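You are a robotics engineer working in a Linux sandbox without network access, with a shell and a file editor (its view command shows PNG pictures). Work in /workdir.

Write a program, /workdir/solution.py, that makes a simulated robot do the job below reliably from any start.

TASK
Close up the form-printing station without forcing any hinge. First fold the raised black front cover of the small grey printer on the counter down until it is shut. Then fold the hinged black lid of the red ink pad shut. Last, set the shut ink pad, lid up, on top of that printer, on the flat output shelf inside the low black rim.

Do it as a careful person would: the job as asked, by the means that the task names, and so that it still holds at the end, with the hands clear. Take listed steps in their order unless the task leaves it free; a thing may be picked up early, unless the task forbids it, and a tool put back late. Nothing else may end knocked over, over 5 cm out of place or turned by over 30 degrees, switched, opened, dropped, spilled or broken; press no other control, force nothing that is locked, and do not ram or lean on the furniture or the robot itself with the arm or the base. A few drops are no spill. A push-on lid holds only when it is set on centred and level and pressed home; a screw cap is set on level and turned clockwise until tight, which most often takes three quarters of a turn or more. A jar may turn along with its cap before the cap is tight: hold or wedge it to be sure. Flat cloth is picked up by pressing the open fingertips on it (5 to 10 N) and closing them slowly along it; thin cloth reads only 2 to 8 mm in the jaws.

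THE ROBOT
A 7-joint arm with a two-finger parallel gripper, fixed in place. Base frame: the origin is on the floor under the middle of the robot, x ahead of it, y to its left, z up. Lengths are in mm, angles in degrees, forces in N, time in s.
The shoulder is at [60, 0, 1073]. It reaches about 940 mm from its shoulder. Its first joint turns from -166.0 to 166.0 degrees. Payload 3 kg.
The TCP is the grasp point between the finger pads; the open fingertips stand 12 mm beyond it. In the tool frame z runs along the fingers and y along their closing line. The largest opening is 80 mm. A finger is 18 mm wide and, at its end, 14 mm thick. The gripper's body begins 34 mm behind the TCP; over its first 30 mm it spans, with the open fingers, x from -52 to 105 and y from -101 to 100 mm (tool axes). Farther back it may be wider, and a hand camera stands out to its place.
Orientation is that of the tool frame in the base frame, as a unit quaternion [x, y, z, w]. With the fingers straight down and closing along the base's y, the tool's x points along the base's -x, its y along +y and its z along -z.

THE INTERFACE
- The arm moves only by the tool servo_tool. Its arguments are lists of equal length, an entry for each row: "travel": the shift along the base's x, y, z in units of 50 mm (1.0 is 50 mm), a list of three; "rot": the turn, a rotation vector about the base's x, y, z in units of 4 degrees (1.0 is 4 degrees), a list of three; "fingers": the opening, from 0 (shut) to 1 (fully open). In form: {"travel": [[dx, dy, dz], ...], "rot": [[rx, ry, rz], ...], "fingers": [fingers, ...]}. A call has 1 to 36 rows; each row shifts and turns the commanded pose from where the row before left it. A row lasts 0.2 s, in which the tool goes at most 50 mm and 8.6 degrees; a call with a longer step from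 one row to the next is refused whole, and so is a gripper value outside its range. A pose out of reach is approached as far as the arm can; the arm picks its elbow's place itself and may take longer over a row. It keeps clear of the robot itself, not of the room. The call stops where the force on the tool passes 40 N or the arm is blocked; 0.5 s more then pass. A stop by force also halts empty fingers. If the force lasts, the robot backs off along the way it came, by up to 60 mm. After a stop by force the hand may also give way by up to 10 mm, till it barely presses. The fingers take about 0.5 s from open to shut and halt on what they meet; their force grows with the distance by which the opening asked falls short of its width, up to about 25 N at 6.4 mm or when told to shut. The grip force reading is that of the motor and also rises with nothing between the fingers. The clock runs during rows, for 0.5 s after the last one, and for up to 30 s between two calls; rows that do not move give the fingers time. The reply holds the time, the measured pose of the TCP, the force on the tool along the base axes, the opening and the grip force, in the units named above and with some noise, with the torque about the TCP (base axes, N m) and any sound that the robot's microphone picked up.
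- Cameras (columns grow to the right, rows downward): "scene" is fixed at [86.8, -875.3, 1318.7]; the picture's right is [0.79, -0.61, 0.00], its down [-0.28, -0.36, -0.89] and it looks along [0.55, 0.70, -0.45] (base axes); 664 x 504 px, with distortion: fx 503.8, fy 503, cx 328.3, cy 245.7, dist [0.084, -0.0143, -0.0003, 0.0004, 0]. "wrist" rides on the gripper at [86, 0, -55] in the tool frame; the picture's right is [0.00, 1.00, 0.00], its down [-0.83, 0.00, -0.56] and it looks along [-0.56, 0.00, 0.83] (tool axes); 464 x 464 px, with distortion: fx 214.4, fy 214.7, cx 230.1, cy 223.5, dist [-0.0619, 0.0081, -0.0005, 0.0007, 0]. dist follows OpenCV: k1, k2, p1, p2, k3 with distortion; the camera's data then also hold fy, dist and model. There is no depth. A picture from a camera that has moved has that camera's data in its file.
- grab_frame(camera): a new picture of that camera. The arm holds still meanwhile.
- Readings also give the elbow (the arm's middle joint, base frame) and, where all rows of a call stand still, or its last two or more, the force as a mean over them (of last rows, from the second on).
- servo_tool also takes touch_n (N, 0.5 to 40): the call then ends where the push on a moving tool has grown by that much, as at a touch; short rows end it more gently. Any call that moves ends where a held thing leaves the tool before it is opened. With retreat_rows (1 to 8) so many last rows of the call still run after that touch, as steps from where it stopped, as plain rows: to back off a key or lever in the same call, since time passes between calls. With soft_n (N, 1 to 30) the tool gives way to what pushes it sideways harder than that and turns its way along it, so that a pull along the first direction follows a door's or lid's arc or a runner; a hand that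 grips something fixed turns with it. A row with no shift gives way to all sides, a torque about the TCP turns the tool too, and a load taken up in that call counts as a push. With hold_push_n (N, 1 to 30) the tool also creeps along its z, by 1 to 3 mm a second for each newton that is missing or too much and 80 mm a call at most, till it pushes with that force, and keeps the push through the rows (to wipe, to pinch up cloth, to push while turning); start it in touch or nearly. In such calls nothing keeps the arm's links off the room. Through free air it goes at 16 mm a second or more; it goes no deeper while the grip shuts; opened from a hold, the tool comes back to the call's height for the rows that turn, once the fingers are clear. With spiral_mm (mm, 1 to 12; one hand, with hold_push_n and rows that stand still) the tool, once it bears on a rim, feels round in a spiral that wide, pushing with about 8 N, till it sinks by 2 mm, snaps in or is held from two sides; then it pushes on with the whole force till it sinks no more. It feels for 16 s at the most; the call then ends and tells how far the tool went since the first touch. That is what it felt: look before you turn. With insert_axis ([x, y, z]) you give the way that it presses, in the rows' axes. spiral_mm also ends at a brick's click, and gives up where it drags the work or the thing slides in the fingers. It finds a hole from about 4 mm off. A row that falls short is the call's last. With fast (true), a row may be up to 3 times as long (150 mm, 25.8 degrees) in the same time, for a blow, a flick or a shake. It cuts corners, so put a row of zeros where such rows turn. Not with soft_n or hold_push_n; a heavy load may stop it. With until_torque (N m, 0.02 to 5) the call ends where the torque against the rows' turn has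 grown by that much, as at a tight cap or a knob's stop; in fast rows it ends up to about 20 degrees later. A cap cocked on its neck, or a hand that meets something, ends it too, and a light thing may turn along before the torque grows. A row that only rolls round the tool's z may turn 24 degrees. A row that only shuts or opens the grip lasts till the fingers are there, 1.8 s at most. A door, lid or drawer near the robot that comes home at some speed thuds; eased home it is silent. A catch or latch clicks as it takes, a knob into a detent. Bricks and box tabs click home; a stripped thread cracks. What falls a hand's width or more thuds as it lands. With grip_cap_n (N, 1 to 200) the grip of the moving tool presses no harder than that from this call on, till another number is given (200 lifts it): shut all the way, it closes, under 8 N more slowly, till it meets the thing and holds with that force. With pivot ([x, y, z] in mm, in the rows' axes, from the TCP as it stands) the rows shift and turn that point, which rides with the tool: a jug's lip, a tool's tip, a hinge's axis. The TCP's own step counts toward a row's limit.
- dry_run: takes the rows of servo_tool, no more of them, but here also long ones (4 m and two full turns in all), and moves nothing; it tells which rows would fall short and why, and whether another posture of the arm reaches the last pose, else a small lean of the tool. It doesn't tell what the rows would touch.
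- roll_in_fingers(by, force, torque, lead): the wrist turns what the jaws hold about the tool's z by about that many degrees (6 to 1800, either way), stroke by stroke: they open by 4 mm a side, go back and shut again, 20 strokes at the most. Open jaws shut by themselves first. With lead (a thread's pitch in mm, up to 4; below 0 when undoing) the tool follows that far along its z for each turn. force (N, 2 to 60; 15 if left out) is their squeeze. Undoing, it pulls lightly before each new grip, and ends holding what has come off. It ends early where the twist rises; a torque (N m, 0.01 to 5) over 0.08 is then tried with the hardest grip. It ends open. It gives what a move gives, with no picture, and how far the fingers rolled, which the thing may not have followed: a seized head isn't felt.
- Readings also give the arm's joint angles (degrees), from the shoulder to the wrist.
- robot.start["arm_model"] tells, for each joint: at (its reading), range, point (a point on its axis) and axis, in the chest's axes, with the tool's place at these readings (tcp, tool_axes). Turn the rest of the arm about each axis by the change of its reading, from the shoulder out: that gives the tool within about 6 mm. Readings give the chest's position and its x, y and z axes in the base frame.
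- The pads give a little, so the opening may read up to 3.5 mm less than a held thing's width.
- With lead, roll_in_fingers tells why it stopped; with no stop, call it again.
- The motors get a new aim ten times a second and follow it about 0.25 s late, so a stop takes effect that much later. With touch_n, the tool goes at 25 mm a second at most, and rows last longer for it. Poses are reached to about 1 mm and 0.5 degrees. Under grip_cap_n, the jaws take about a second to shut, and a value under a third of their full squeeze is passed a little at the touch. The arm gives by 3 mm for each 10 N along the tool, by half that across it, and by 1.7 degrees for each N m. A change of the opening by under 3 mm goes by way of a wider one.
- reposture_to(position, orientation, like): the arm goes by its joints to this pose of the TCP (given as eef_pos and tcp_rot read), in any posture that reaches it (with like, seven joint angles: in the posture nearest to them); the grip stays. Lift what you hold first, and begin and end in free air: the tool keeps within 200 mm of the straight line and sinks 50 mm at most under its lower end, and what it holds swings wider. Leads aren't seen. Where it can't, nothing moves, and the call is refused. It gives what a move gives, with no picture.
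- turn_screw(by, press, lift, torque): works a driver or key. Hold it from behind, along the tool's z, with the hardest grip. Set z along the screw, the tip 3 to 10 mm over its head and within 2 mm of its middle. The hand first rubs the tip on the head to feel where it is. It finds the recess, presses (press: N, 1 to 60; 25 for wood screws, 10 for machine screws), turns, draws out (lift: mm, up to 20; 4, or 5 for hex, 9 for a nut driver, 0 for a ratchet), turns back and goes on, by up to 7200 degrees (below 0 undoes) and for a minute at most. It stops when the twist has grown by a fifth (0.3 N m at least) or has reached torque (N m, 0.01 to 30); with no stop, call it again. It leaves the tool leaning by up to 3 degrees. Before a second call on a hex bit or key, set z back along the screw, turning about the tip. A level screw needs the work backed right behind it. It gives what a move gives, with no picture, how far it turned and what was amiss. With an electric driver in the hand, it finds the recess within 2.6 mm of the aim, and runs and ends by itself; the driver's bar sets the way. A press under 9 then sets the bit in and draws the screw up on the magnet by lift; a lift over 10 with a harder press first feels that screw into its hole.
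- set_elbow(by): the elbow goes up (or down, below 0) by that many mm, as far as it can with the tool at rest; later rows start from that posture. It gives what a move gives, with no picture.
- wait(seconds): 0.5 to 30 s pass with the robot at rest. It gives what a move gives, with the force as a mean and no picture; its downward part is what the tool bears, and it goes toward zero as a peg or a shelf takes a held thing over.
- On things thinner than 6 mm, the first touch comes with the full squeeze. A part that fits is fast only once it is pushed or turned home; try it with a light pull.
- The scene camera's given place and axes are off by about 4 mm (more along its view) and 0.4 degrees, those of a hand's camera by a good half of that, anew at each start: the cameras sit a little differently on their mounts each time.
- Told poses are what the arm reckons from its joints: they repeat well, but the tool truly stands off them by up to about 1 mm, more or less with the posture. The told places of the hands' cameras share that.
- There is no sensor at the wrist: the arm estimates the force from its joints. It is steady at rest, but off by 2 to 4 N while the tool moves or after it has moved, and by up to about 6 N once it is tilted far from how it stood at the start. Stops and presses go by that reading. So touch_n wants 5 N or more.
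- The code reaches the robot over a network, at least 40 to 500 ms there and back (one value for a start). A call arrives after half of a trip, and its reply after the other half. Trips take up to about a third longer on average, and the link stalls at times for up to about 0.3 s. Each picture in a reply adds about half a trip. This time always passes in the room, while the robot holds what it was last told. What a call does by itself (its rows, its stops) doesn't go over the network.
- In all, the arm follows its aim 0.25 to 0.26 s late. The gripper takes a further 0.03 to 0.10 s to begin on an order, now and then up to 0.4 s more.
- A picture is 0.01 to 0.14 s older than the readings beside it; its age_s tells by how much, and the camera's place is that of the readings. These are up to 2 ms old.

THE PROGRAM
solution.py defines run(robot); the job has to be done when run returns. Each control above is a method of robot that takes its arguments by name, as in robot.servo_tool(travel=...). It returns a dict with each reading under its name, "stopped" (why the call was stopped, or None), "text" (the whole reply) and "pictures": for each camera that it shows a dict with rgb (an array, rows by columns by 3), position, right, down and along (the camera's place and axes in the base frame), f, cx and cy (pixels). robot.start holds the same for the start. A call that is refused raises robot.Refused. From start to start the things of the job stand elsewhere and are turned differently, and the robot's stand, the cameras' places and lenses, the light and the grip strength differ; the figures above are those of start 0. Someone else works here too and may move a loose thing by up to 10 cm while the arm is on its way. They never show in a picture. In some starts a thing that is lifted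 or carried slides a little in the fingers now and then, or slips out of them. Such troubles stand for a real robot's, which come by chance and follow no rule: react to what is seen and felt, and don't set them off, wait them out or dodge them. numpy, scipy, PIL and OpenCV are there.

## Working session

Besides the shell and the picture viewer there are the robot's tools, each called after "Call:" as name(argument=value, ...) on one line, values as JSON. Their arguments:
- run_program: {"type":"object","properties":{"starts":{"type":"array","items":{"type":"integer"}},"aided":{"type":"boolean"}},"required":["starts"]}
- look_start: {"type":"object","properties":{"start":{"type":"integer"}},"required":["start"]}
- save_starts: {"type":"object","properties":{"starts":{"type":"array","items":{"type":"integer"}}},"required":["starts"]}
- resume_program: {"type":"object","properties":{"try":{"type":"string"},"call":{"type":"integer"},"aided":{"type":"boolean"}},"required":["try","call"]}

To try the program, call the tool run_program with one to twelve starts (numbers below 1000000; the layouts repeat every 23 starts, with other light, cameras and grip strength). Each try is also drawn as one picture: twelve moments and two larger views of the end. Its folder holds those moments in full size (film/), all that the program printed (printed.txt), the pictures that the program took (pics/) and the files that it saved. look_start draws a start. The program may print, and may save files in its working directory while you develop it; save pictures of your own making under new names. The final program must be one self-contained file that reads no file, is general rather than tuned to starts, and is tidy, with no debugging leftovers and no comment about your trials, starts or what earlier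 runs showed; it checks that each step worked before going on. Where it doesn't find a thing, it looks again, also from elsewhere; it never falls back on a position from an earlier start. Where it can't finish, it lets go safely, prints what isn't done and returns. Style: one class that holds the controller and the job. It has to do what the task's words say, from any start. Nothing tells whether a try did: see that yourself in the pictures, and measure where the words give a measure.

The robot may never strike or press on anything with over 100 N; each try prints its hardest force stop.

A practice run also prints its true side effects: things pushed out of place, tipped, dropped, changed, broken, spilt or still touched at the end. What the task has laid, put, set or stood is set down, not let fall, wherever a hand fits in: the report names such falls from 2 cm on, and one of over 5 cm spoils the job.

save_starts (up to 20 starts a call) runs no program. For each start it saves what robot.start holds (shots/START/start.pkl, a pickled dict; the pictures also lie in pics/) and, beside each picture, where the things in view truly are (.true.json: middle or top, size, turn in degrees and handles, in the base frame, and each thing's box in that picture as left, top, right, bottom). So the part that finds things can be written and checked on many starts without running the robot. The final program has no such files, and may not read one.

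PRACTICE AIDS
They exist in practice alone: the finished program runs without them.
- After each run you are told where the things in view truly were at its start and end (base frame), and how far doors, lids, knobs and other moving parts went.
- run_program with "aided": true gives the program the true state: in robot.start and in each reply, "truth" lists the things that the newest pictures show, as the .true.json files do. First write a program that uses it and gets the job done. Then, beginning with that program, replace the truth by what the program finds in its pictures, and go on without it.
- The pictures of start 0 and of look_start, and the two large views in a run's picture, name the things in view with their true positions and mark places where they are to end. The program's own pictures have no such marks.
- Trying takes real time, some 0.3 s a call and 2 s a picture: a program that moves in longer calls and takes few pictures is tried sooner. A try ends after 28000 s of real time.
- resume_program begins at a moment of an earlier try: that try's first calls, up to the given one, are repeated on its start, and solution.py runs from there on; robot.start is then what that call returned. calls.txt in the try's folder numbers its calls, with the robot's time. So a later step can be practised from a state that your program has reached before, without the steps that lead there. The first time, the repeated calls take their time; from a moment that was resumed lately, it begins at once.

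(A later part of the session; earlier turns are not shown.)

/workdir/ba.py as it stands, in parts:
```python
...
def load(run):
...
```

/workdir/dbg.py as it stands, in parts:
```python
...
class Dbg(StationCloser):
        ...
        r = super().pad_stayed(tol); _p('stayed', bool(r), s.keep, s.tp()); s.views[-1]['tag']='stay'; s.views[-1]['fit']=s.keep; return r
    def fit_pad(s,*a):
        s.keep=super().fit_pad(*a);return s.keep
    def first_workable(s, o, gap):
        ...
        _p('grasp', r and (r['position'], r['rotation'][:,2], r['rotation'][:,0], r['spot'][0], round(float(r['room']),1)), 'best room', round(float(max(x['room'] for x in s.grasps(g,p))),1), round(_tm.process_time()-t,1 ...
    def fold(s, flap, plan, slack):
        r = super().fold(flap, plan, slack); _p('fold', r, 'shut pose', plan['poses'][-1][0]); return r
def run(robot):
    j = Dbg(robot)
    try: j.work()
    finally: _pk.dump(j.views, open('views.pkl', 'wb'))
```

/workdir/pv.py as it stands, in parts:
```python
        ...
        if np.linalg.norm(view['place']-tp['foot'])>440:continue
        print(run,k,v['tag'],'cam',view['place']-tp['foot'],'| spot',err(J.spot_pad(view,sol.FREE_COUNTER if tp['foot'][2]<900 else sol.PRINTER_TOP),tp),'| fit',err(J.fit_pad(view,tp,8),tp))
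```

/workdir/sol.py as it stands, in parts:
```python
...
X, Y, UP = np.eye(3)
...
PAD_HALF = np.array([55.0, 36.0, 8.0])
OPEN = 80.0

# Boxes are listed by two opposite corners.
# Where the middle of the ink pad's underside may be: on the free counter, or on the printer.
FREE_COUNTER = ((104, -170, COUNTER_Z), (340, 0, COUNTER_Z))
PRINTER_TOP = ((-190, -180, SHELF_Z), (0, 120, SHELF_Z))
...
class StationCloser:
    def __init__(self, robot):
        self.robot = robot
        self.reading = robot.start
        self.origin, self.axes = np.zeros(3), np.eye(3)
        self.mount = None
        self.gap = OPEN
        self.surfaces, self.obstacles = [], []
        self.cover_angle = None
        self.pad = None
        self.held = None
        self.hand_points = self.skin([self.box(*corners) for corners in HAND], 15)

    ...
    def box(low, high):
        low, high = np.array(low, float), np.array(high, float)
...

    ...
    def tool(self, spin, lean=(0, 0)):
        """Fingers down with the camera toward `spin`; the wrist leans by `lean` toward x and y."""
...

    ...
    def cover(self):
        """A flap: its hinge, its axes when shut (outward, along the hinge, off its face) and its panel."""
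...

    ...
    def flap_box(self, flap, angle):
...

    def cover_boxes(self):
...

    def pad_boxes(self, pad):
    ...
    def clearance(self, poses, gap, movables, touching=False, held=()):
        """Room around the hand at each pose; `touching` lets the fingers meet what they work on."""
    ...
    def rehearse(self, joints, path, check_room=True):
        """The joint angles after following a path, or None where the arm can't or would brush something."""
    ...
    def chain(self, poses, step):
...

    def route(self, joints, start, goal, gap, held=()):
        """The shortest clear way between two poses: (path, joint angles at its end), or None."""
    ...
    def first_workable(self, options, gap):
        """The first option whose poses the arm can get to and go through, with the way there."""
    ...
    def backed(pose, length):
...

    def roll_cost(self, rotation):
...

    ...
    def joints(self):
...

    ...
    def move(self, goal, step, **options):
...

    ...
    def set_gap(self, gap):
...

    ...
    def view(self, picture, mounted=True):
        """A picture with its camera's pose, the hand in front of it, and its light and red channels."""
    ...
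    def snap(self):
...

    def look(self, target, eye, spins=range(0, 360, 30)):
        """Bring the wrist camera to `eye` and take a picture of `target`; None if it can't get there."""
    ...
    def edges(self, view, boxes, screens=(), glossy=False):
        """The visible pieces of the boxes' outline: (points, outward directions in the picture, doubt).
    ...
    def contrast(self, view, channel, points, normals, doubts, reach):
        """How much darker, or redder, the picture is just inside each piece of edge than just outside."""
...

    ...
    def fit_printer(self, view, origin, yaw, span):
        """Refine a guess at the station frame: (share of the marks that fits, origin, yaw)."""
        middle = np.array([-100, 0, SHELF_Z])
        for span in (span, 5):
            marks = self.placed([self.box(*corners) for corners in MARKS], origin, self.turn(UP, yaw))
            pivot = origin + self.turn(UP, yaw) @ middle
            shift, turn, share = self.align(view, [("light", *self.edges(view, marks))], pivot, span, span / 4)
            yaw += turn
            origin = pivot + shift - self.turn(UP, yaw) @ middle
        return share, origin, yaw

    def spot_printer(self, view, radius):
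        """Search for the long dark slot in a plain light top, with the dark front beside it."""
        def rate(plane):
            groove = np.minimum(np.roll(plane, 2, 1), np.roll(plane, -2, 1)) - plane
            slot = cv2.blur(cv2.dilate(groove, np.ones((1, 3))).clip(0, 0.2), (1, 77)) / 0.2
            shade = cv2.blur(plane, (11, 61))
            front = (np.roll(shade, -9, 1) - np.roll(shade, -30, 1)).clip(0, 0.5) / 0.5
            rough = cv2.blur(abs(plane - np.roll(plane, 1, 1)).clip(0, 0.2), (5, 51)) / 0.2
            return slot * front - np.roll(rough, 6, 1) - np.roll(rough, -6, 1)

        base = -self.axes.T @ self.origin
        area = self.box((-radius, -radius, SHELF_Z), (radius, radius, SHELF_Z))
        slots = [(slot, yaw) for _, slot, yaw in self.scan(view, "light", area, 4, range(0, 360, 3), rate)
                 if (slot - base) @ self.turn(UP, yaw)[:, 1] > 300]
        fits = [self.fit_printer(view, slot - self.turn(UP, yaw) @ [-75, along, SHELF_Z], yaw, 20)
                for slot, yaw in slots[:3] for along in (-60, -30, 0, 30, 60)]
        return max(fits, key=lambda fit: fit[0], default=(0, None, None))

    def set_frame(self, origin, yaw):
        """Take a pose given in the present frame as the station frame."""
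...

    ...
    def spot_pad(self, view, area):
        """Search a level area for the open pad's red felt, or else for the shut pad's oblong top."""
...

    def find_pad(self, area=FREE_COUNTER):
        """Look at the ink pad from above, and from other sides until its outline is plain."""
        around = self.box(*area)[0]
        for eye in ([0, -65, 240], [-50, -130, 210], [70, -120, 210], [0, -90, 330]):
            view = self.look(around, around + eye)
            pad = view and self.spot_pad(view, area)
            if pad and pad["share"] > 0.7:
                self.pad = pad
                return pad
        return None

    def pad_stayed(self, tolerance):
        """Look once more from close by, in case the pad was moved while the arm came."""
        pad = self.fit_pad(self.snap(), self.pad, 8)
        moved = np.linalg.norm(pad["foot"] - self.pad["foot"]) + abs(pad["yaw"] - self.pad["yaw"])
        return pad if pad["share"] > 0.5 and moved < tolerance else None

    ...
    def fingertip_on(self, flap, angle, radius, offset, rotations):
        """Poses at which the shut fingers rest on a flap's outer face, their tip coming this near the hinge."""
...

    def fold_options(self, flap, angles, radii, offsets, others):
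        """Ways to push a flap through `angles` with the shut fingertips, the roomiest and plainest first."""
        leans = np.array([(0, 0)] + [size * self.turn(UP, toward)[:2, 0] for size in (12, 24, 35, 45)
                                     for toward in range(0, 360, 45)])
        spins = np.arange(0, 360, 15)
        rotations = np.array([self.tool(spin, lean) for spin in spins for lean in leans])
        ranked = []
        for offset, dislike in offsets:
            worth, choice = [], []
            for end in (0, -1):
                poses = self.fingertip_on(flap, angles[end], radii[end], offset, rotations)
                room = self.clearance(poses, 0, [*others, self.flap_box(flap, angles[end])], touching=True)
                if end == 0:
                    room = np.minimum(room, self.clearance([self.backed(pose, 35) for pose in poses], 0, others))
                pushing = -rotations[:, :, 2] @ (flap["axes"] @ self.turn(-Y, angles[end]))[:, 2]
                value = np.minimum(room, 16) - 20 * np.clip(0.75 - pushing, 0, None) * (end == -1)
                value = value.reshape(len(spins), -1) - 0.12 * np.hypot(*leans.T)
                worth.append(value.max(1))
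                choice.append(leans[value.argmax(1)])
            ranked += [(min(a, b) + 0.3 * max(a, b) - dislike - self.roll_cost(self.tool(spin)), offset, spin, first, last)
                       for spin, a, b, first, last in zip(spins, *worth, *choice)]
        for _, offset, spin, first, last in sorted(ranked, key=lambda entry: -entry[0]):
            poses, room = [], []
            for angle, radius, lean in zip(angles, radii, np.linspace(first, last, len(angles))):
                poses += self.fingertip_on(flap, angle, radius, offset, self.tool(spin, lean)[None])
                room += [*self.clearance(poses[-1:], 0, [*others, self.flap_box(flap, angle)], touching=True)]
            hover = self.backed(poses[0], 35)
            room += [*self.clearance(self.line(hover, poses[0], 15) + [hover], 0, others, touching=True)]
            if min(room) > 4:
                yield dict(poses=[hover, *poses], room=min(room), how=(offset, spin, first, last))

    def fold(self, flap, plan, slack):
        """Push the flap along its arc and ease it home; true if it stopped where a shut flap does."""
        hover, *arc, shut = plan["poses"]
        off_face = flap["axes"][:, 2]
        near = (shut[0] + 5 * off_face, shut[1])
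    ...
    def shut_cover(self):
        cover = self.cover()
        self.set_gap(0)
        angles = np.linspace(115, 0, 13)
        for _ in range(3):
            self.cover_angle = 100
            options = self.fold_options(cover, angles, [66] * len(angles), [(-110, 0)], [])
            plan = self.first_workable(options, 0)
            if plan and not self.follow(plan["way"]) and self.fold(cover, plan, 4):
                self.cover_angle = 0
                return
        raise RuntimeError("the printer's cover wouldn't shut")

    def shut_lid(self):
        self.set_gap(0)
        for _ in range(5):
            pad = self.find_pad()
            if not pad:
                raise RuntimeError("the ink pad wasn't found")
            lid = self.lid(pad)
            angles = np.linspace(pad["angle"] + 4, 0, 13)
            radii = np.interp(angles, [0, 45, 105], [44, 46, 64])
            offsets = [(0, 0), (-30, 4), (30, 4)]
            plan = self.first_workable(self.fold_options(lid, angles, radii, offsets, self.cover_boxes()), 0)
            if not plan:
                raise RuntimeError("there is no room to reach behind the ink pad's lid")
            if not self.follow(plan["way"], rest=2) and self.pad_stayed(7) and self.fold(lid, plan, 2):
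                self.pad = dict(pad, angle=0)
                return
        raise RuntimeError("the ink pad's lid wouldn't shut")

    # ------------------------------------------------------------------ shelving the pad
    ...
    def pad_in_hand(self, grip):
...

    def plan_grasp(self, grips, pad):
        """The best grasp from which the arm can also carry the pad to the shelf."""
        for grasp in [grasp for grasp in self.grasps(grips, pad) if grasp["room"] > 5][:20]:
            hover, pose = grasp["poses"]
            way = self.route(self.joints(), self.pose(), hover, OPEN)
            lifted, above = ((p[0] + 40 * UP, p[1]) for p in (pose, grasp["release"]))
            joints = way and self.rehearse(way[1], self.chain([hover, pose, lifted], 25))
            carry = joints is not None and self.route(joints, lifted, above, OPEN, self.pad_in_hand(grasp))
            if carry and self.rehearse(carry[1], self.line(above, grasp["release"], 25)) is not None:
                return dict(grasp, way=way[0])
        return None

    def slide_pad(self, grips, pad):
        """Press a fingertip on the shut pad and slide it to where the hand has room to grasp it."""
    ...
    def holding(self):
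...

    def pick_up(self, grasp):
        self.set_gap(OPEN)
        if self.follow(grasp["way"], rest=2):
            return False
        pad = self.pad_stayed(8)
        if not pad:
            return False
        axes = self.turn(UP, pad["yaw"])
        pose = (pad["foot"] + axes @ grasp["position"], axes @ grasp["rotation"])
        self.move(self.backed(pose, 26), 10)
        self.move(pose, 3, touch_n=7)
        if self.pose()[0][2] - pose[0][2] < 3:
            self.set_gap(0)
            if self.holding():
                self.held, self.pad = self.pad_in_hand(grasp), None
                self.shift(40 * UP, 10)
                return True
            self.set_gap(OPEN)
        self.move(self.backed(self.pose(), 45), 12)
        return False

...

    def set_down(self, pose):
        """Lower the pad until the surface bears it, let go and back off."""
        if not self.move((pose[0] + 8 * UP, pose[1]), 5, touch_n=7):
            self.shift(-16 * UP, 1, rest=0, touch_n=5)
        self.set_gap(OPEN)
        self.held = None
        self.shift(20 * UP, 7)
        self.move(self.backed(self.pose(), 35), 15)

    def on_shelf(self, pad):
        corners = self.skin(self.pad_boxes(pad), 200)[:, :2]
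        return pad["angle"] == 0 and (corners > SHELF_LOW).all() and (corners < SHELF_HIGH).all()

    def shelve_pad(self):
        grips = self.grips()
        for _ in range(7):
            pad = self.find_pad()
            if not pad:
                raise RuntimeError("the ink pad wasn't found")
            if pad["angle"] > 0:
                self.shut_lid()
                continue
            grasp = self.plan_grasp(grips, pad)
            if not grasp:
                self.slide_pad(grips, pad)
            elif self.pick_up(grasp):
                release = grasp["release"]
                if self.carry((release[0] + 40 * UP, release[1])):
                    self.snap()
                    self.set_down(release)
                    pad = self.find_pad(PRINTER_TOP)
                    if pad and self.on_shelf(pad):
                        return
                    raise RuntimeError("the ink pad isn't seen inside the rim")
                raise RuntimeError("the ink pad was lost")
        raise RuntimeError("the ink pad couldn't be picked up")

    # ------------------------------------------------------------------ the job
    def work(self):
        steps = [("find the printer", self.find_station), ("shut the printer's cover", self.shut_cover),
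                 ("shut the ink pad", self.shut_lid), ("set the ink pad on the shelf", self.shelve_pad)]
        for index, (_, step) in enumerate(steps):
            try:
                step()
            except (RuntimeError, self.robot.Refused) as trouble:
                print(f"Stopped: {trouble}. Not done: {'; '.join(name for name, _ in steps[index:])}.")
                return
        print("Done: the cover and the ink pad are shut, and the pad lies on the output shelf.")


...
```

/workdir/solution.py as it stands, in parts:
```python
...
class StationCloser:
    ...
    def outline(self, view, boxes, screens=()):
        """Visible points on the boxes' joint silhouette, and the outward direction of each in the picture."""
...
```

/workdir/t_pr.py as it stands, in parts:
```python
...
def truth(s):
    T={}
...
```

View /workdir/v/a.png

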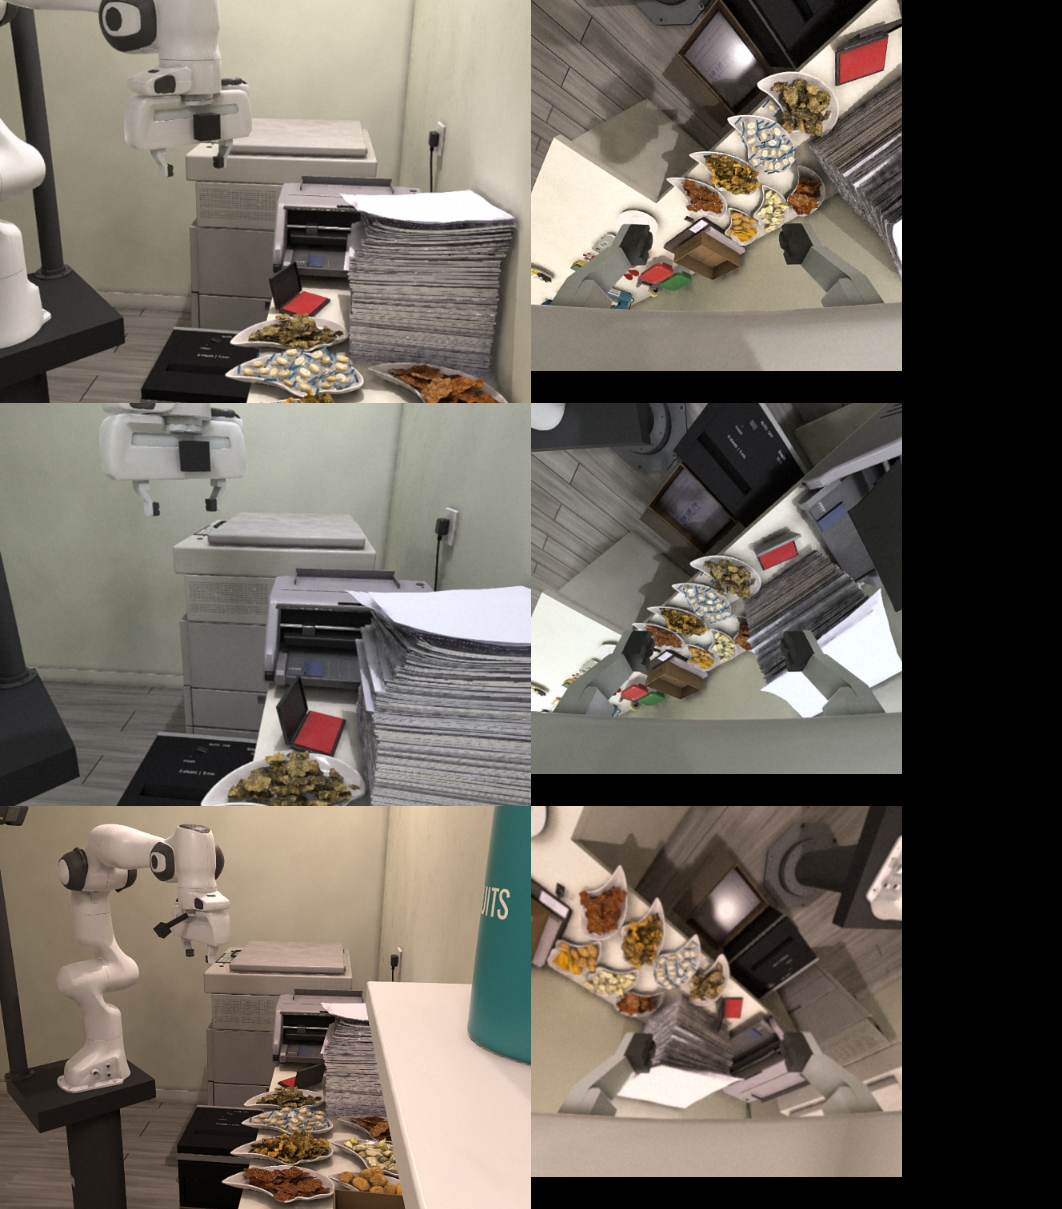

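```bash
cd /workdir && export OMP_NUM_THREADS=1 OPENBLAS_NUM_THREADS=1 && cp sol.py sol_v1.py && cat > ed.py <<'E'
import re,sys
def sub(old,new,f='sol.py'):
    s=open(f).read();assert s.count(old)==1,(s.count(old),old[:60]);open(f,'w').write(s.replace(old,new))
def method(name,new,f='sol.py'):
    s=open(f).read();m=re.search(r'^    def %s\(.*?(?=^    def |^    @|^    # ---|^\ndef |\Z)'%name,s,re.S|re.M);assert m,name
    open(f,'w').write(s[:m.start()]+(new.strip('\n')+'\n\n' if new.strip() else '')+s[m.end():])
E
cat > e1.py <<'E'
from ed import *
method('align','''
    def align(self, view, outlines, pivot, span, turn_span, least):
        """Shift and turn outlines, level, onto the picture's edges: (shift, turn, share that fits).

        The share is out of the pieces in sight, but out of no fewer than `least`.
        """
        if sum(len(outline[1]) for outline in outlines) < 4:
            return np.zeros(3), 0.0, 0.0
        moves = np.array(list(itertools.product(np.linspace(-1, 1, 7), repeat=3))) * [span, span, turn_span]
        pixel = np.linalg.norm(pivot - view["place"]) / view["f"]
        best = np.zeros(3)
        for scale in (1, 0.5, 0.25, 0.1, 0.04):
            trials = best + moves * scale
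            turns = self.turn(-UP, trials[:, 2])[:, None]
            pivots = pivot + (trials * [1, 1, 0])[:, None, None]
            reach = max(1.3, 0.3 * span * scale / pixel)
            steps = np.hstack([self.contrast(view, channel, (points - pivot) @ turns + pivots, *rest, reach)
                               for channel, points, *rest in outlines])
            index = np.tanh(steps / 0.5).sum(1).argmax()
            best = trials[index]
        plain = np.hstack([outline[3] for outline in outlines]) < 1
        return best * [1, 1, 0], best[2], float((steps[index, plain] > 0.1).sum() / max(plain.sum(), least))
''')
sub('pivot, span, span / 4)','pivot, span, span / 4, 44)')
sub('''                 if (slot - base) @ self.turn(UP, yaw)[:, 1] > 300]''','''                 if (slot - base) @ self.turn(UP, yaw)[:, 1] > 300 and np.hypot(*(slot - base)[:2]) < 1050]''')
method('fit_pad','''
    def fit_pad(self, view, pad, span, by_lid=False):
        """Refine a guess at the ink pad's place; `share` tells how much of its outline the picture shows."""
        for span in (span, 3):
            *base, lid = self.pad_boxes(pad)
            outlines = [("red", *self.edges(view, base[:1], [lid, *self.cover_boxes()]))]
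            if by_lid or not base:
                outlines.append(("light", *self.edges(view, [lid], base + self.cover_boxes(), True)))
            shift, turn, share = self.align(view, outlines, pad["foot"], span, 0.8 * span, 15)
            pad = dict(pad, foot=pad["foot"] + shift, yaw=pad["yaw"] + turn, share=share)
        return pad
''')
sub('pad = self.fit_pad(self.snap(), self.pad, 8)','pad = self.fit_pad(self.snap(), self.pad, 8, by_lid=True)')
E
python e1.py && python t_pr.py && sed -i 's/J.fit_pad(view,tp,8)/J.fit_pad(view,tp,8,True)/' pv.py && python pv.py 007_start0 007_start2 007_start12 008_start{0,2,3,6,12} | cut -c1-220
```

```text
  0 | wrist share 1.00 err [-0.4  1.1  0. ]            0.3 3.9s | scene share 0.91 err [-2.5 11.3  0. ]            0.2 3.7s
  1 | wrist share 0.87 err [0.3 8.  0. ]              -0.2 3.8s | scene share 0.76 err [-30.2  14.6  -0. ]         0.6 5.1s
  2 | wrist share 0.34 err [-132.5 -366.4    0. ]      1.5 3.2s | scene share 0.91 err [ 9.4 -3.3  0. ]           -0.6 5.6s
  3 | wrist share 0.25 err [ -2.5 -12.3   0. ]         0.0 2.7s | scene share 0.45 err [-28.1 -49.9   0. ]         2.2 6.1s
  4 | wrist share 0.00 err [  6.8 -18.2   0. ]        -3.0 3.0s | scene share 1.00 err [-4.3  1.   0. ]            0.1 4.9s
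  5 | wrist share 0.09 err [ -6.8 -14.1   0. ]        -1.6 3.5s | scene share 0.73 err [ 5.6 -9.4  0. ]            1.9 5.6s
  6 | wrist share 0.61 err [ -2.9 -58.    0. ]         0.7 4.3s | scene share 0.75 err [-30.3   6.    0. ]         0.9 4.7s
  7 | wrist share 0.98 err [-1.7 -0.1  0. ]            0.0 5.1s | scene share 0.89 err [20.8 -8.6  0. ]           -1.2 5.0s
  8 | wrist share 0.55 err [ -3.7 -48.5  -0. ]         1.9 4.7s | scene share 0.68 err [-16.4   3.9   0. ]        -0.3 4.8s
  9 | wrist share 0.50 err [-2.7 -2.7  0. ]            0.2 3.3s | scene share 0.87 err [ 15.6 -13.7   0. ]         1.0 5.2s
 10 | wrist share 0.94 err [-1.5 -0.3  0. ]            0.2 4.4s | scene share 0.46 err [-22.8 -12.8   0. ]         3.0 4.1s
 11 | wrist share 0.64 err [ 1.8 -2.6  0. ]           -0.2 2.9s | scene share 0.91 err [-19.5   9.    0. ]         1.1 3.6s
 12 | wrist share 0.45 err [ 5.2 -4.9  0. ]           -0.1 2.8s | scene share 0.94 err [ 20.1 -13.9   0. ]        -0.6 4.0s
 13 | wrist share 0.39 err [ -1.7 -68.8   0. ]        -0.5 3.2s | scene share 0.81 err [-31.5  27.4   0. ]         1.7 3.6s
 14 | wrist share 0.16 err [1044.  -333.6    0. ]    -92.3 2.7s | scene share 0.37 err [ 17.7 -65.7   0. ]        -1.6 3.9s
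 15 | wrist share 0.27 err [274.6 247.1   0. ]        17.4 2.9s | scene share 0.19 err [ 450.3 -265.5    0. ]      1.5 3.7s
 16 | wrist share 0.93 err [0.4 0.9 0. ]              -0.4 3.7s | scene share 0.71 err [0.4 5.7 0. ]               0.1 3.9s
 17 | wrist share 0.26 err [-602.3 -397.1    0. ]     90.0 3.6s | scene share 0.87 err [-16.5 -20.7   0. ]         0.5 3.6s
 18 | wrist share 0.57 err [ 0.3 -0.2  0. ]           -0.3 2.7s | scene share 0.93 err [6.7 5.9 0. ]               2.0 3.6s
 19 | wrist share 0.20 err [-144.6 -253.8    0. ]      0.1 2.9s | scene share 0.78 err [ 0.7 -6.3  0. ]            0.1 4.5s
 20 | wrist share 0.05 err [663.    4.1   0. ]       -20.3 2.3s | scene share 0.81 err [-34.8  24.2   0. ]        -0.5 3.9s
 21 | wrist share 0.64 err [0.1 6.  0. ]              -0.2 3.0s | scene share 0.95 err [ 6.9 -0.2  0. ]            1.5 3.8s
 22 | wrist share 0.86 err [-1.3 -0.1  0. ]            0.0 3.1s | scene share 0.79 err [20.7 -6.6  0. ]           -0.0 3.8s
 23 | wrist share 0.30 err [12.6 -9.5  0. ]            0.8 3.5s | scene share 0.33 err [ 680.  -159.9    0. ]      0.4 4.5s
 24 | wrist share 0.77 err [ 1.3 -0.4  0. ]            0.1 4.1s | scene share 0.46 err [  3.6 -58.8   0. ]        -3.1 3.9s
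 25 | wrist share 0.18 err [-523.3 -415.1    0. ]     89.2 3.3s | scene share 0.96 err [12.6 -4.4  0. ]            0.6 3.9s
 46 | wrist share 0.77 err [0.3 2.4 0. ]              -0.0 2.9s | scene share 0.88 err [16.6 -1.6  0. ]           -0.1 3.6s
 47 | wrist share 0.57 err [-0.5 -0.1  0. ]            0.1 2.9s | scene share 0.69 err [ 35.5 -24.7   0. ]        -0.9 3.6s
007_start0 1 spot cam [  9.3 -71.8 241.6] | spot [0.3 0. ] yaw 0.0 ang 104/105 share 1.00 | fit [-0.2  0. ] yaw -0.4 ang 105/105 share 0.95
007_start0 2 stay cam [ 35.1 -69.1 105. ] | spot [ 0.9 -0.4] yaw 0.2 ang 106/105 share 0.80 | fit [ 1.1 -0.5] yaw 0.2 ang 105/105 share 0.96
007_start0 7 spot cam [ 58.7 -29.7 240.6] | spot [-0.7  0. ] yaw 0.5 ang 156/151 share 1.00 | fit [-0.4 -0.1] yaw 0.0 ang 151/151 share 0.97
007_start2 2 spot cam [ 27.8 -68.9 245. ] | spot [-1.7  0.8] yaw -0.2 ang 105/105 share 1.00 | fit [-1.7  1. ] yaw -0.5 ang 105/105 share 0.97
007_start2 3 stay cam [ 50.5 -80.9 130. ] | spot [-0. -1.] yaw -0.6 ang 104/105 share 0.87 | fit [-0.6  0.4] yaw -0.3 ang 105/105 share 0.94
007_start2 5 spot cam [ -24.8 -132.5  215.7] | spot [-0.8  0.6] yaw -0.2 ang 102/105 share 1.00 | fit [-1.2  0.5] yaw -0.5 ang 105/105 share 0.97
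007_start2 6 spot cam [  97.5 -121.7  214.8] | spot [-1.8 -0.1] yaw -0.0 ang 105/105 share 1.00 | fit [-1.6  0. ] yaw -0.3 ang 105/105 share 0.89
007_start2 7 spot cam [ 27.3 -91.6 335.1] | spot [-1.2 -0.1] yaw -0.3 ang 104/105 share 1.00 | fit [-1.3  0.2] yaw -0.5 ang 105/105 share 1.00
007_start2 11 stay cam [ 38.1 -87.4 134.8] | spot [-0.7  1. ] yaw -0.5 ang 106/105 share 1.00 | fit [-0.4  0.8] yaw -0.4 ang 105/105 share 1.00
007_start2 14 stay cam [ 60.5  15.5 172.8] | spot [-1.4  0.7] yaw -0.4 ang 106/105 share 1.00 | fit [-1.   0.9] yaw -0.3 ang 105/105 share 0.97
007_start2 15 spot cam [ 22.2 -70.3 244.3] | spot [-0.8  2.5] yaw -0.3 ang 104/105 share 1.00 | fit [-0.8  2.2] yaw -0.7 ang 105/105 share 0.97
007_start2 16 stay cam [ 97.7 -83.3 133.6] | spot [-0.9  0.9] yaw -0.6 ang 104/105 share 1.00 | fit [-1.1  0.9] yaw -0.8 ang 105/105 share 0.97
007_start2 17 spot cam [ 25.7 -68.7 243.7] | spot [-0.5  0.7] yaw -0.2 ang 0/0 share 1.00 | fit [-0.5  0.7] yaw -0.2 ang 0/0 share 1.00
007_start2 18 spot cam [ -25.9 -134.4  212.6] | spot [-1.3  1.4] yaw -1.0 ang 0/0 share 1.00 | fit [-1.3  1.4] yaw -1.1 ang 0/0 share 1.00
007_start2 19 stay cam [ 60.6  40.  137.7] | spot [-94.8  61.3] yaw -22.3 ang 0/0 share 0.47 | fit [0.8 1.6] yaw 0.1 ang 0/0 share 0.69
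007_start2 20 spot cam [ 23.8 -44.2 244.5] | spot [0.1 1.4] yaw 0.6 ang 0/0 share 0.95 | fit [0.1 1.4] yaw 0.6 ang 0/0 share 0.95
007_start2 21 spot cam [ -27.7 -110.9  212.4] | spot [-1.2  1.1] yaw -0.4 ang 0/0 share 0.95 | fit [-1.2  1.1] yaw -0.4 ang 0/0 share 0.95
007_start2 22 stay cam [  4.4   2.  149. ] | spot [-0.5  0.7] yaw 0.7 ang 0/0 share 0.95 | fit [-0.5  0.7] yaw 0.7 ang 0/0 share 0.95
007_start2 23 spot cam [ 27.7 -44.3 243.9] | spot [-1.3  0.9] yaw 0.5 ang 0/0 share 1.00 | fit [-1.3  0.9] yaw 0.5 ang 0/0 share 1.00
007_start2 24 spot cam [ -23.  -108.5  215.4] | spot [-1.2  0.1] yaw 0.6 ang 0/0 share 1.00 | fit [-1.2  0.1] yaw 0.6 ang 0/0 share 1.00
007_start2 25 spot cam [ 99.2 -98.4 214.3] | spot [-0.6  0.9] yaw 1.0 ang 0/0 share 1.00 | fit [-0.6  0.9] yaw 1.0 ang 0/0 share 1.00
007_start12 1 spot cam [  1.6 -62.4 239.9] | spot [1.4 2. ] yaw -0.1 ang 104/105 share 1.00 | fit [1.4 1.6] yaw 0.0 ang 105/105 share 0.97
007_start12 2 stay cam [-24.9 -53.9 108.7] | spot [1.  0.2] yaw -0.4 ang 104/105 share 0.67 | fit [0.9 0.2] yaw -0.0 ang 105/105 share 1.00
007_start12 5 spot cam [  6.1 -60.3 243. ] | spot [-0.7  0.5] yaw -0.0 ang 104/105 share 1.00 | fit [-0.8  0.3] yaw 0.2 ang 105/105 share 0.95
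007_start12 6 stay cam [ -4.4 -45.8 106.4] | spot [1.3 0. ] yaw -0.1 ang 106/105 share 0.67 | fit [1.4 0. ] yaw -0.3 ang 105/105 share 1.00
008_start0 1  cam [  4.1 -69.  301.3] | spot [1.4 0.2] yaw 0.7 ang 103/105 share 1.00 | fit [0.9 0. ] yaw -0.4 ang 105/105 share 0.95
008_start0 2  cam [  6.1 -89.1 281.9] | spot [0.7 0.2] yaw -0.1 ang 103/105 share 1.00 | fit [0.1 0.4] yaw -0.5 ang 105/105 share 0.97
008_start0 3  cam [ -83.1 -121.4  322.3] | spot [ 1.1 -0.4] yaw -0.1 ang 102/105 share 1.00 | fit [ 0.4 -1. ] yaw -0.1 ang 105/105 share 0.97
008_start0 5  cam [ 114.8 -123.   298.4] | spot [-0.4  0.9] yaw -0.0 ang 104/105 share 1.00 | fit [-0.3  1. ] yaw -0.4 ang 105/105 share 0.84
008_start0 6  cam [123.2 -43.5 369.5] | spot [-1.6  0.4] yaw 179.3 ang 8/105 share 0.40 | fit [0.1 0.8] yaw -0.7 ang 105/105 share 0.92
008_start0 7  cam [  21. -201.  242.] | spot [1.  0.4] yaw 0.3 ang 104/105 share 1.00 | fit [0.9 0. ] yaw -0.3 ang 105/105 share 0.91
008_start0 8  cam [   2.9 -220.1  242.2] | spot [ 2.  -0.3] yaw 0.2 ang 104/105 share 1.00 | fit [ 1.9 -0.7] yaw -0.5 ang 105/105 share 0.97
008_start2 1  cam [ 19.9 -62.1 305.5] | spot [ 1.1 -0.3] yaw -0.2 ang 104/105 share 1.00 | fit [ 0.7 -0.1] yaw -0.7 ang 105/105 share 0.92
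008_start2 2  cam [ 22.  -82.5 286.8] | spot [-0.5 -0.1] yaw -0.3 ang 104/105 share 1.00 | fit [-0.7  0.3] yaw -0.5 ang 105/105 share 0.95
008_start2 3  cam [ -70.3 -115.1  324.5] | spot [-1.8  0.5] yaw -0.3 ang 104/105 share 1.00 | fit [-2.1  0.3] yaw -0.4 ang 105/105 share 1.00
008_start2 5  cam [140.7 -37.2 375. ] | spot [-1.7  3.3] yaw -0.2 ang 104/105 share 1.00 | fit [-1.4  3.7] yaw -0.6 ang 105/105 share 0.95
008_start2 6  cam [  35.7 -197.3  243.4] | spot [0.7 2.1] yaw -0.8 ang 104/105 share 1.00 | fit [0.7 2.2] yaw -1.0 ang 105/105 share 1.00
008_start2 7  cam [  16.6 -216.3  243.8] | spot [1.1 1.1] yaw -0.4 ang 104/105 share 1.00 | fit [1.  1.3] yaw -0.9 ang 105/105 share 1.00
008_start2 8  cam [-84.8 -92.2 394.8] | spot [ 1.9 -0.4] yaw -0.1 ang 106/105 share 1.00 | fit [ 2.4 -0.6] yaw -0.2 ang 105/105 share 1.00
008_start3 1  cam [ -9.8 -54.9 294.2] | spot [1.3 0.7] yaw 0.2 ang 105/105 share 1.00 | fit [1.2 0.2] yaw 0.2 ang 105/105 share 0.97
008_start3 2  cam [ -8.9 -74.8 274.5] | spot [0.7 1.1] yaw 0.2 ang 106/105 share 1.00 | fit [0.4 0.6] yaw 0.2 ang 105/105 share 0.95
008_start3 3  cam [ -97.3 -106.4  312.9] | spot [-0.7  0.5] yaw 0.3 ang 104/105 share 0.80 | fit [-0.6  1.3] yaw 0.2 ang 105/105 share 0.74
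008_start3 4  cam [ -9.5  29.9 433.6] | spot [0.3 2.7] yaw 0.4 ang 5/105 share 0.00 | fit [0.1 2.5] yaw 0.2 ang 105/105 share 0.97
008_start3 5  cam [  98.3 -106.3  293.2] | spot [-0.6  2. ] yaw 0.2 ang 106/105 share 1.00 | fit [-0.3  1.2] yaw -0.1 ang 105/105 share 0.89
008_start3 6  cam [105.4 -28.6 365. ] | spot [-0.1  3.1] yaw -0.0 ang 106/105 share 1.00 | fit [0.  2.8] yaw 0.4 ang 105/105 share 0.97
008_start3 7  cam [   7.2 -184.8  235.3] | spot [0.9 0.2] yaw 0.3 ang 104/105 share 0.53 | fit [1.2 1.6] yaw 0.0 ang 105/105 share 0.93
008_start3 8  cam [ -11.3 -203.6  236.7] | spot [ 5.1 18.6] yaw 24.0 ang 76/105 share 0.00 | fit [1.3 0.8] yaw 0.2 ang 105/105 share 0.86
008_start3 9  cam [-110.4  -84.9  384. ] | spot [ 1. -0.] yaw 0.4 ang 104/105 share 1.00 | fit [ 1.4 -0.1] yaw 0.1 ang 105/105 share 0.92
008_start6 1  cam [-30.6 -28.2 298.2] | spot [0.9 0.8] yaw 0.1 ang 104/105 share 1.00 | fit [0.4 0.6] yaw -0.2 ang 105/105 share 0.97
008_start6 2  cam [-31.9 -45.7 279.2] | spot [0.5 1.2] yaw -0.5 ang 104/105 share 1.00 | fit [0.3 1. ] yaw -0.7 ang 105/105 share 0.89
008_start6 3  cam [-121.1  -78.5  317. ] | spot [ 1.5 -0. ] yaw 0.0 ang 104/105 share 1.00 | fit [1.6 1.2] yaw -0.4 ang 105/105 share 0.97
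008_start6 5  cam [ 76.4 -74.2 297.5] | spot [-0.9  1.3] yaw -0.3 ang 105/105 share 1.00 | fit [-0.8  0.8] yaw -0.6 ang 105/105 share 1.00
008_start6 6  cam [ 88.5   3.9 367.8] | spot [-0.3 -0.3] yaw 0.6 ang 104/105 share 1.00 | fit [-0.6 -0.6] yaw 0.2 ang 105/105 share 0.92
008_start6 7  cam [ -12.6 -156.4  239.3] | spot [-0.3  1.9] yaw -0.1 ang 105/105 share 1.00 | fit [-0.4  1.7] yaw -0.2 ang 105/105 share 0.97
008_start6 8  cam [ -33.2 -176.5  238. ] | spot [0.2 1.7] yaw -0.1 ang 105/105 share 1.00 | fit [0.2 1.5] yaw -0.3 ang 105/105 share 0.97
008_start12 1  cam [ -0.2 -52.5 303.3] | spot [ 2.  -0.2] yaw -0.6 ang 104/105 share 1.00 | fit [ 1.7 -0.8] yaw -0.2 ang 105/105 share 0.97
008_start12 2  cam [  3.6 -74.8 283.3] | spot [ 1.2 -0.3] yaw 0.1 ang 103/105 share 1.00 | fit [ 1.  -0.9] yaw -0.1 ang 105/105 share 1.00
008_start12 3  cam [ -87.6 -107.7  319.4] | spot [-1.  1.] yaw -0.1 ang 104/105 share 1.00 | fit [-0.4  0.7] yaw 0.4 ang 105/105 share 0.95
008_start12 4  cam [117.1 -29.4 370.8] | spot [1.1 2.7] yaw -0.3 ang 104/105 share 1.00 | fit [0.8 2.4] yaw -0.4 ang 105/105 share 1.00
008_start12 5  cam [  16.4 -185.9  242.5] | spot [1.7 1.3] yaw -0.1 ang 102/105 share 1.00 | fit [1.7 0.9] yaw 0.0 ang 105/105 share 1.00
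008_start12 6  cam [  -2.7 -206.2  242.6] | spot [1.8 0.1] yaw -0.2 ang 100/105 share 1.00 | fit [ 1.8 -0.4] yaw -0.0 ang 105/105 share 0.88
```

```bash
cd /workdir && export OMP_NUM_THREADS=1 OPENBLAS_NUM_THREADS=1 && cat > e2.py <<'E'
from ed import *
method('fold_options','''
    def fold_options(self, flap, angles, radii, offsets, others):
        """Ways to get behind a flap and push it through `angles`, the roomiest and plainest first."""
        leans = np.array([(0, 0)] + [size * self.turn(UP, toward)[:2, 0] for size in (12, 24, 35, 45)
                                     for toward in range(0, 360, 45)])
        spins = np.arange(0, 360, 15)
        rotations = np.array([self.tool(spin, lean) for spin in spins for lean in leans])
        behind = (flap["axes"] @ self.turn(-Y, angles[0]))[:, 2]
        above = UP - 1.2 * min(0, behind @ UP + 0.3) * behind

        def room(poses, angle, shift=0):
            poses = [(position + shift, rotation) for position, rotation in poses]
            return self.clearance(poses, 0, [*others, self.flap_box(flap, angle)], touching=True)

        def entry_room(poses, margin):
            return np.min([room(poses, angles[0], margin * behind + rise * above) for rise in (0, 30)], 0)

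        ranked = []
        for offset, dislike in offsets:
            first, last = (self.fingertip_on(flap, angles[end], radii[end], offset, rotations) for end in (0, -1))
            glancing = np.clip(0.75 + rotations[:, :, 2] @ flap["axes"][:, 2], 0, None)
            values = np.minimum([entry_room(first, 9), room(last, 0)], 16) - [0 * glancing, 20 * glancing]
            values = values.reshape(2, len(spins), -1) - 0.12 * np.hypot(*leans.T)
            for spin, worth, choice in zip(spins, values.max(2).T, values.argmax(2).T):
                worth = min(worth) + 0.3 * max(worth) - dislike - self.roll_cost(self.tool(spin))
                ranked.append((worth, offset, spin, leans[choice]))
        for _, offset, spin, ends in sorted(ranked, key=lambda entry: -entry[0]):
            arc = [self.fingertip_on(flap, angle, radius, offset, self.tool(spin, lean)[None])[0]
                   for angle, radius, lean in zip(angles, radii, np.linspace(*ends, len(angles)))]
            spare, margin = max((min(entry_room(arc[:1], margin)[0], margin), margin) for margin in range(4, 15, 2))
            spare = min(spare, *(room([pose], angle)[0] for pose, angle in zip(arc, angles)))
            if spare > 3.5:
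                entry = [(arc[0][0] + margin * behind + rise * above, arc[0][1]) for rise in (30, 0)]
                yield dict(poses=entry + arc, room=spare, how=(offset, spin, *ends, margin))
''')
method('fold','''
    def fold(self, flap, plan, slack, still_there=lambda: True):
        """Get behind the flap, push it along its arc and ease it home; true if it stops as a shut flap does."""
        hover, entry, *arc, shut = plan["poses"]
        if self.follow(plan["way"], rest=2) or not still_there():
            return False
        if self.move(entry, 5, touch_n=8) or not still_there():
            self.move(hover, 10)
            return False
        off_face = flap["axes"][:, 2]
        home = False
        if not self.follow(self.chain([entry, *arc, (shut[0] + 5 * off_face, shut[1])], 5), touch_n=9):
            touched = self.move((shut[0] - 7 * off_face, shut[1]), 0.7, rest=0, touch_n=5)
            home = bool(touched) and (self.pose()[0] - shut[0]) @ off_face < slack
        self.shift(25 * off_face - 25 * self.pose()[1][:, 2], 12)
        return home
''')
sub('angles = np.linspace(115, 0, 13)','angles = np.linspace(108, 0, 13)')
sub('if plan and not self.follow(plan["way"]) and self.fold(cover, plan, 4):','if plan and self.fold(cover, plan, 4):')
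method('shut_lid','''
    def shut_lid(self):
        for _ in range(6):
            pad = self.find_pad()
            if pad["angle"] == 0:
                return
            lid = self.lid(pad)
            angles = np.linspace(pad["angle"], 0, 13)
            radii = np.interp(angles, [0, 45, 105], [44, 46, 63])
            self.set_gap(0)
            options = self.fold_options(lid, angles, radii, [(0, 0), (-30, 4), (30, 4)], self.cover_boxes())
            plan = self.first_workable(options, 0)
            if not plan:
                raise RuntimeError("there is no room to reach behind the ink pad's lid")
            if self.fold(lid, plan, 2, lambda: self.pad_stayed(max(5, plan["room"] - 3))):
                self.pad = dict(pad, angle=0)
        raise RuntimeError("the ink pad's lid wouldn't shut")
''')
method('find_pad','''
    def find_pad(self, areas=(FREE_COUNTER, PRINTER_TOP)):
        """Look for the ink pad from above, and from other sides until its outline is plain."""
        for eye, area in itertools.product(([0, -65, 240], [-50, -130, 210], [70, -120, 210], [0, -90, 330]), areas):
            around = self.box(*area)[0]
            view = self.look(around, around + eye)
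            pad = view and self.spot_pad(view, area)
            if pad and pad["share"] > 0.7:
                self.pad = pad
                return pad
        raise RuntimeError("the ink pad isn't to be seen")
''')
method('pick_up','''
    def pick_up(self, grasp):
        self.set_gap(OPEN)
        pad = not self.follow(grasp["way"], rest=2) and self.pad_stayed(8)
        if not pad:
            return False
        axes = self.turn(UP, pad["yaw"])
        pose = (pad["foot"] + axes @ grasp["position"], axes @ grasp["rotation"])
        self.move(self.backed(pose, 26), 10)
        self.move(pose, 3, touch_n=7)
        if self.pose()[0][2] - pose[0][2] < 3:
            self.set_gap(0)
            if self.holding():
                self.held, self.taken_at, self.pad = self.pad_in_hand(grasp), pose, None
                self.shift(LIFT, 10)
                return True
            self.set_gap(OPEN)
        self.move(self.backed(self.pose(), 45), 12)
        return False
''')
method('carry','''
    def carry(self, pose):
        """Bring the held pad over a pose; false if it left the fingers or there is no way."""
        above = (pose[0] + LIFT, pose[1])
        for _ in range(3):
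            way = self.holding() and self.route(self.joints(), self.pose(), above, OPEN, self.held)
            if not way or not self.follow(way[0], rest=2):
                break
        return self.holding() and np.linalg.norm(self.pose()[0] - above[0]) < 8
''')
method('set_down','''
    def set_down(self, pose):
        """Lower the pad until the surface bears it, let go and back off."""
        self.move((pose[0] + 8 * UP, pose[1]), 5, touch_n=7)
        if self.holding():
            self.move((pose[0] - 6 * UP, pose[1]), 1, rest=0, touch_n=5)
        self.set_gap(OPEN)
        self.held = None
        self.shift(20 * UP, 7)
        self.move(self.backed(self.pose(), 35), 15)

    def let_go(self):
        """Put the pad back where it was taken from, if it is still in the hand."""
        if self.held and self.holding() and self.carry(self.taken_at):
            self.set_down(self.taken_at)
        if not self.holding():
            self.held = None
''')
method('shelve_pad','''
    def shelve_pad(self):
        grips, pad = self.grips(), self.pad
        for _ in range(9):
            areas = (FREE_COUNTER, PRINTER_TOP)
            if self.on_shelf(pad):
                return
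            if pad["angle"] > 0:
                self.shut_lid()
                pad = self.pad
                continue
            grasp = self.plan_grasp(grips, pad)
            if not grasp:
                self.slide_pad(grips, pad)
            elif self.pick_up(grasp):
                if self.carry(grasp["release"]):
                    self.snap()
                    self.set_down(grasp["release"])
                    areas = (PRINTER_TOP, FREE_COUNTER)
                self.let_go()
            pad = self.find_pad(areas)
        if not self.on_shelf(pad):
            raise RuntimeError("the ink pad wouldn't be brought inside the rim")
''')
sub('((p[0] + 40 * UP, p[1]) for p','((p[0] + LIFT, p[1]) for p')
sub('OPEN = 80.0\n','OPEN = 80.0\nLIFT = 40 * UP\n')
sub('        self.held = None\n        self.hand_points','        self.held, self.taken_at = None, None\n        self.hand_points')
sub('''            except (RuntimeError, self.robot.Refused) as trouble:
''','''            except (RuntimeError, self.robot.Refused) as trouble:
                self.let_go()
''')
sub('''    def fold(s, flap, plan, slack):
        r = super().fold(flap, plan, slack);''','''    def fold(s, flap, plan, *a):
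        r = super().fold(flap, plan, *a);''','dbg.py')
sub('''def fit_pad(s,*a):
        s.keep=super().fit_pad(*a)''','''def fit_pad(s,*a,**k):
        s.keep=super().fit_pad(*a,**k)''','dbg.py')
sub('''    j = Dbg(robot)
''','''    j = Dbg(robot); _pk.dump(robot.start, open('start.pkl', 'wb'))
''','dbg.py')
E
python e2.py && cat > t_plan.py <<'E'
from lib import *
import sol,types,time,sys
from t_pr import truth
from sol import UP,Y
from scipy.spatial.transform import Rotation as Ro
class Fake:
    Refused=KeyError
    def __init__(s,d):s.start=d
def teleport(J,path):
    q=J.rehearse(J.joints(),path,False);assert q is not None
    p,R=path[-1];J.reading=dict(J.reading,eef_pos=J.origin+J.axes@p,tcp_rot=Ro.from_matrix(J.axes@R).as_quat());J.reading['joint angles']=q
def job(s):
    d=pickle.load(open(f'shots/{s}/start.pkl','rb'));o,yaw,T=truth(s)
    J=sol.StationCloser(Fake(d));J.set_frame(o,yaw);J.gap=0
    def follow(path,rest=1,**k):teleport(J,path)
    J.follow=follow;J.snap=lambda:True
    p=T['ink pad'];f=J.axes.T@(np.array(p['centre'])-o);f[2]=760
    return J,dict(foot=f,yaw=p['yaw']-yaw,angle=105)
np.set_printoptions(legacy='1.25')
C=np.mean(sol.FREE_COUNTER,0)
def lidplan(J,pad):
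    a=np.linspace(pad['angle'],0,13);return J.first_workable(J.fold_options(J.lid(pad),a,np.interp(a,[0,45,105],[44,46,63]),[(0,0),(-30,4),(30,4)],[J.flap_box(J.cover(),0)]),0)
if __name__=='__main__':
  for s in map(int,sys.argv[1:]):
    J,pad=job(s);t=time.time()
    print(s,pad['foot'][:2],round((pad['yaw']+180)%360-180),J.look(np.array([-20,-70,931]),np.array([-20,-200,1180.]),[-90]),end=' ')
    J.cover_angle=100;a=np.linspace(108,0,13);P=J.first_workable(J.fold_options(J.cover(),a,[66]*13,[(-110,0)],[]),0)
    print('cov',round(P['room']),end=' ');teleport(J,P['way']+J.chain(P['poses']+[J.backed(P['poses'][-1],45)],20));J.cover_angle=0
    J.look(C,C+[0,-65,240]);J.pad=pad;t=time.time()
    P=lidplan(J,pad)
    print('lid',P and (round(P['room']),P['how'][:2],P['how'][2].round().tolist(),P['how'][3].round().tolist(),P['how'][4]),end=' ')
    if P:teleport(J,P['way']+J.chain(P['poses']+[J.backed(P['poses'][-1],45)],20))
    pad['angle']=0;J.look(C,C+[0,-65,240]);t=time.time();G=J.grips();g=J.plan_grasp(G,pad)
    sh=lambda g:g and (round(g['room']),round(g['position'][0]),round(g['spot'][0][1]))
    print('grasp',sh(g),end=' ')
    if not g:
        J.pad_stayed=lambda t:True;mv=J.shift;J.shift=lambda o,st,**k:(mv(o,st),k.get('touch_n'))[1]
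        J.slide_pad(G,pad);print('slid',J.pad['foot'][:2],end=' ');J.look(C,C+[0,-65,240]);print(sh(J.plan_grasp(G,J.pad)),end='')
    print(flush=True)
E
(python t_plan.py $(seq 0 11) > a.txt 2>&1 & python t_plan.py $(seq 12 22) > b.txt 2>&1; wait); cat a.txt b.txt
```

```text
0 [216.4 -79.2] -46 True cov 14 lid (10, (30, 255), [-0.0, -35.0], [8.0, -8.0], 14) grasp (9, 20, 0) 
1 [ 226. -109.] 10 True cov 14 lid (14, (-30, 285), [-0.0, -35.0], [8.0, 8.0], 14) grasp (15, 0, -48) 
2 [201. -87.] -67 True cov 14 lid (14, (0, 285), [-0.0, -24.0], [12.0, 0.0], 14) grasp None slid [ 202. -112.] (7, 20, -48)
3 [230.5 -90.5] 168 True cov 14 lid (14, (0, 300), [0.0, 0.0], [-0.0, -24.0], 14) grasp None slid [ 220. -112.] (19, 0, 0)
4 [ 202.9 -105.4] -66 True cov 14 lid (14, (0, 270), [-8.0, -8.0], [12.0, 0.0], 14) grasp (7, 20, 0) 
5 [ 227.  -125.2] 174 True cov 14 lid (6, (0, 225), [0.0, 0.0], [0.0, 0.0], 14) grasp (14, 0, -25) 
6 [ 253. -122.] -93 True cov 14 lid (5, (0, 135), [-12.0, 0.0], [0.0, 0.0], 12) grasp None slid [ 232. -128.] (9, 0, 0)
7 [229.1 -77.8] -56 True cov 14 lid (13, (0, 270), [-0.0, -35.0], [8.0, -8.0], 14) grasp (5, -20, 0) 
8 [232. -76.] 91 True cov 14 lid (11, (0, 270), [8.0, -8.0], [-8.0, -8.0], 12) grasp None slid [ 232. -128.] (6, 0, 0)
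9 [223.4 -97.6] 116 True cov 14 lid (8, (0, 225), [8.0, -8.0], [-0.0, -12.0], 12) grasp None slid [ 202. -128.] (15, -20, -48)
10 [220. -88.] 106 True cov 14 lid (14, (-30, 180), [8.0, -8.0], [-0.0, -12.0], 14) grasp None slid [ 202. -128.] (11, -20, 0)
11 [212.1 -94.8] 167 True cov 14 lid (14, (0, 45), [0.0, 0.0], [-0.0, -24.0], 14) grasp (6, -20, 0) 
12 [221. -94.] 1 True cov 14 lid (7, (-30, 270), [-0.0, -35.0], [12.0, 0.0], 8) grasp None slid [ 220. -112.] (15, 0, 0)
13 [ 202. -110.] -79 True cov 14 lid (14, (0, 270), [0.0, 0.0], [12.0, 0.0], 14) grasp None slid [ 202. -128.] (8, 20, 0)
14 [222.7 -87. ] 155 True cov 14 lid (14, (-30, 240), [0.0, 0.0], [-8.0, -8.0], 14) grasp (6, -20, 0) 
15 [229.8 -57.3] 164 True cov 14 lid (14, (-30, 255), [0.0, 0.0], [-17.0, -17.0], 14) grasp None slid [ 220. -112.] (18, 0, 0)
16 [220.6 -90.5] -172 True cov 14 lid (14, (0, 240), [0.0, 0.0], [-0.0, -24.0], 14) grasp None slid [ 232. -112.] (18, 0, -25)
17 [ 198. -126.] -1 True cov 14 lid (14, (0, 255), [-0.0, -35.0], [12.0, 0.0], 14) grasp (30, 0, -25) 
18 [212.8 -91.2] 85 True cov 14 lid (8, (0, 270), [12.0, 0.0], [0.0, 0.0], 10) grasp None slid [ 232. -128.] (8, 0, 0)
19 [190.9 -91.9] -109 True cov 14 lid (14, (0, 255), [0.0, 0.0], [17.0, -17.0], 14) grasp None slid [ 238. -104.] (8, 0, -48)
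20 [ 214.3 -116.7] 63 True cov 14 lid (10, (0, 240), [17.0, -17.0], [0.0, 0.0], 12) grasp None slid [ 244. -120.] (10, -20, -48)
21 [ 204. -128.] -180 True cov 14 lid (14, (0, 165), [0.0, 0.0], [-0.0, -12.0], 14) grasp (29, 0, 0) 
22 [ 214. -123.] 160 True cov 14 lid (13, (0, 165), [0.0, 0.0], [-0.0, -12.0], 14) grasp (20, 0, 0) 
```

```bash
cd /workdir && cat sol.py dbg.py > solution.py
```

```text
(no output)
```

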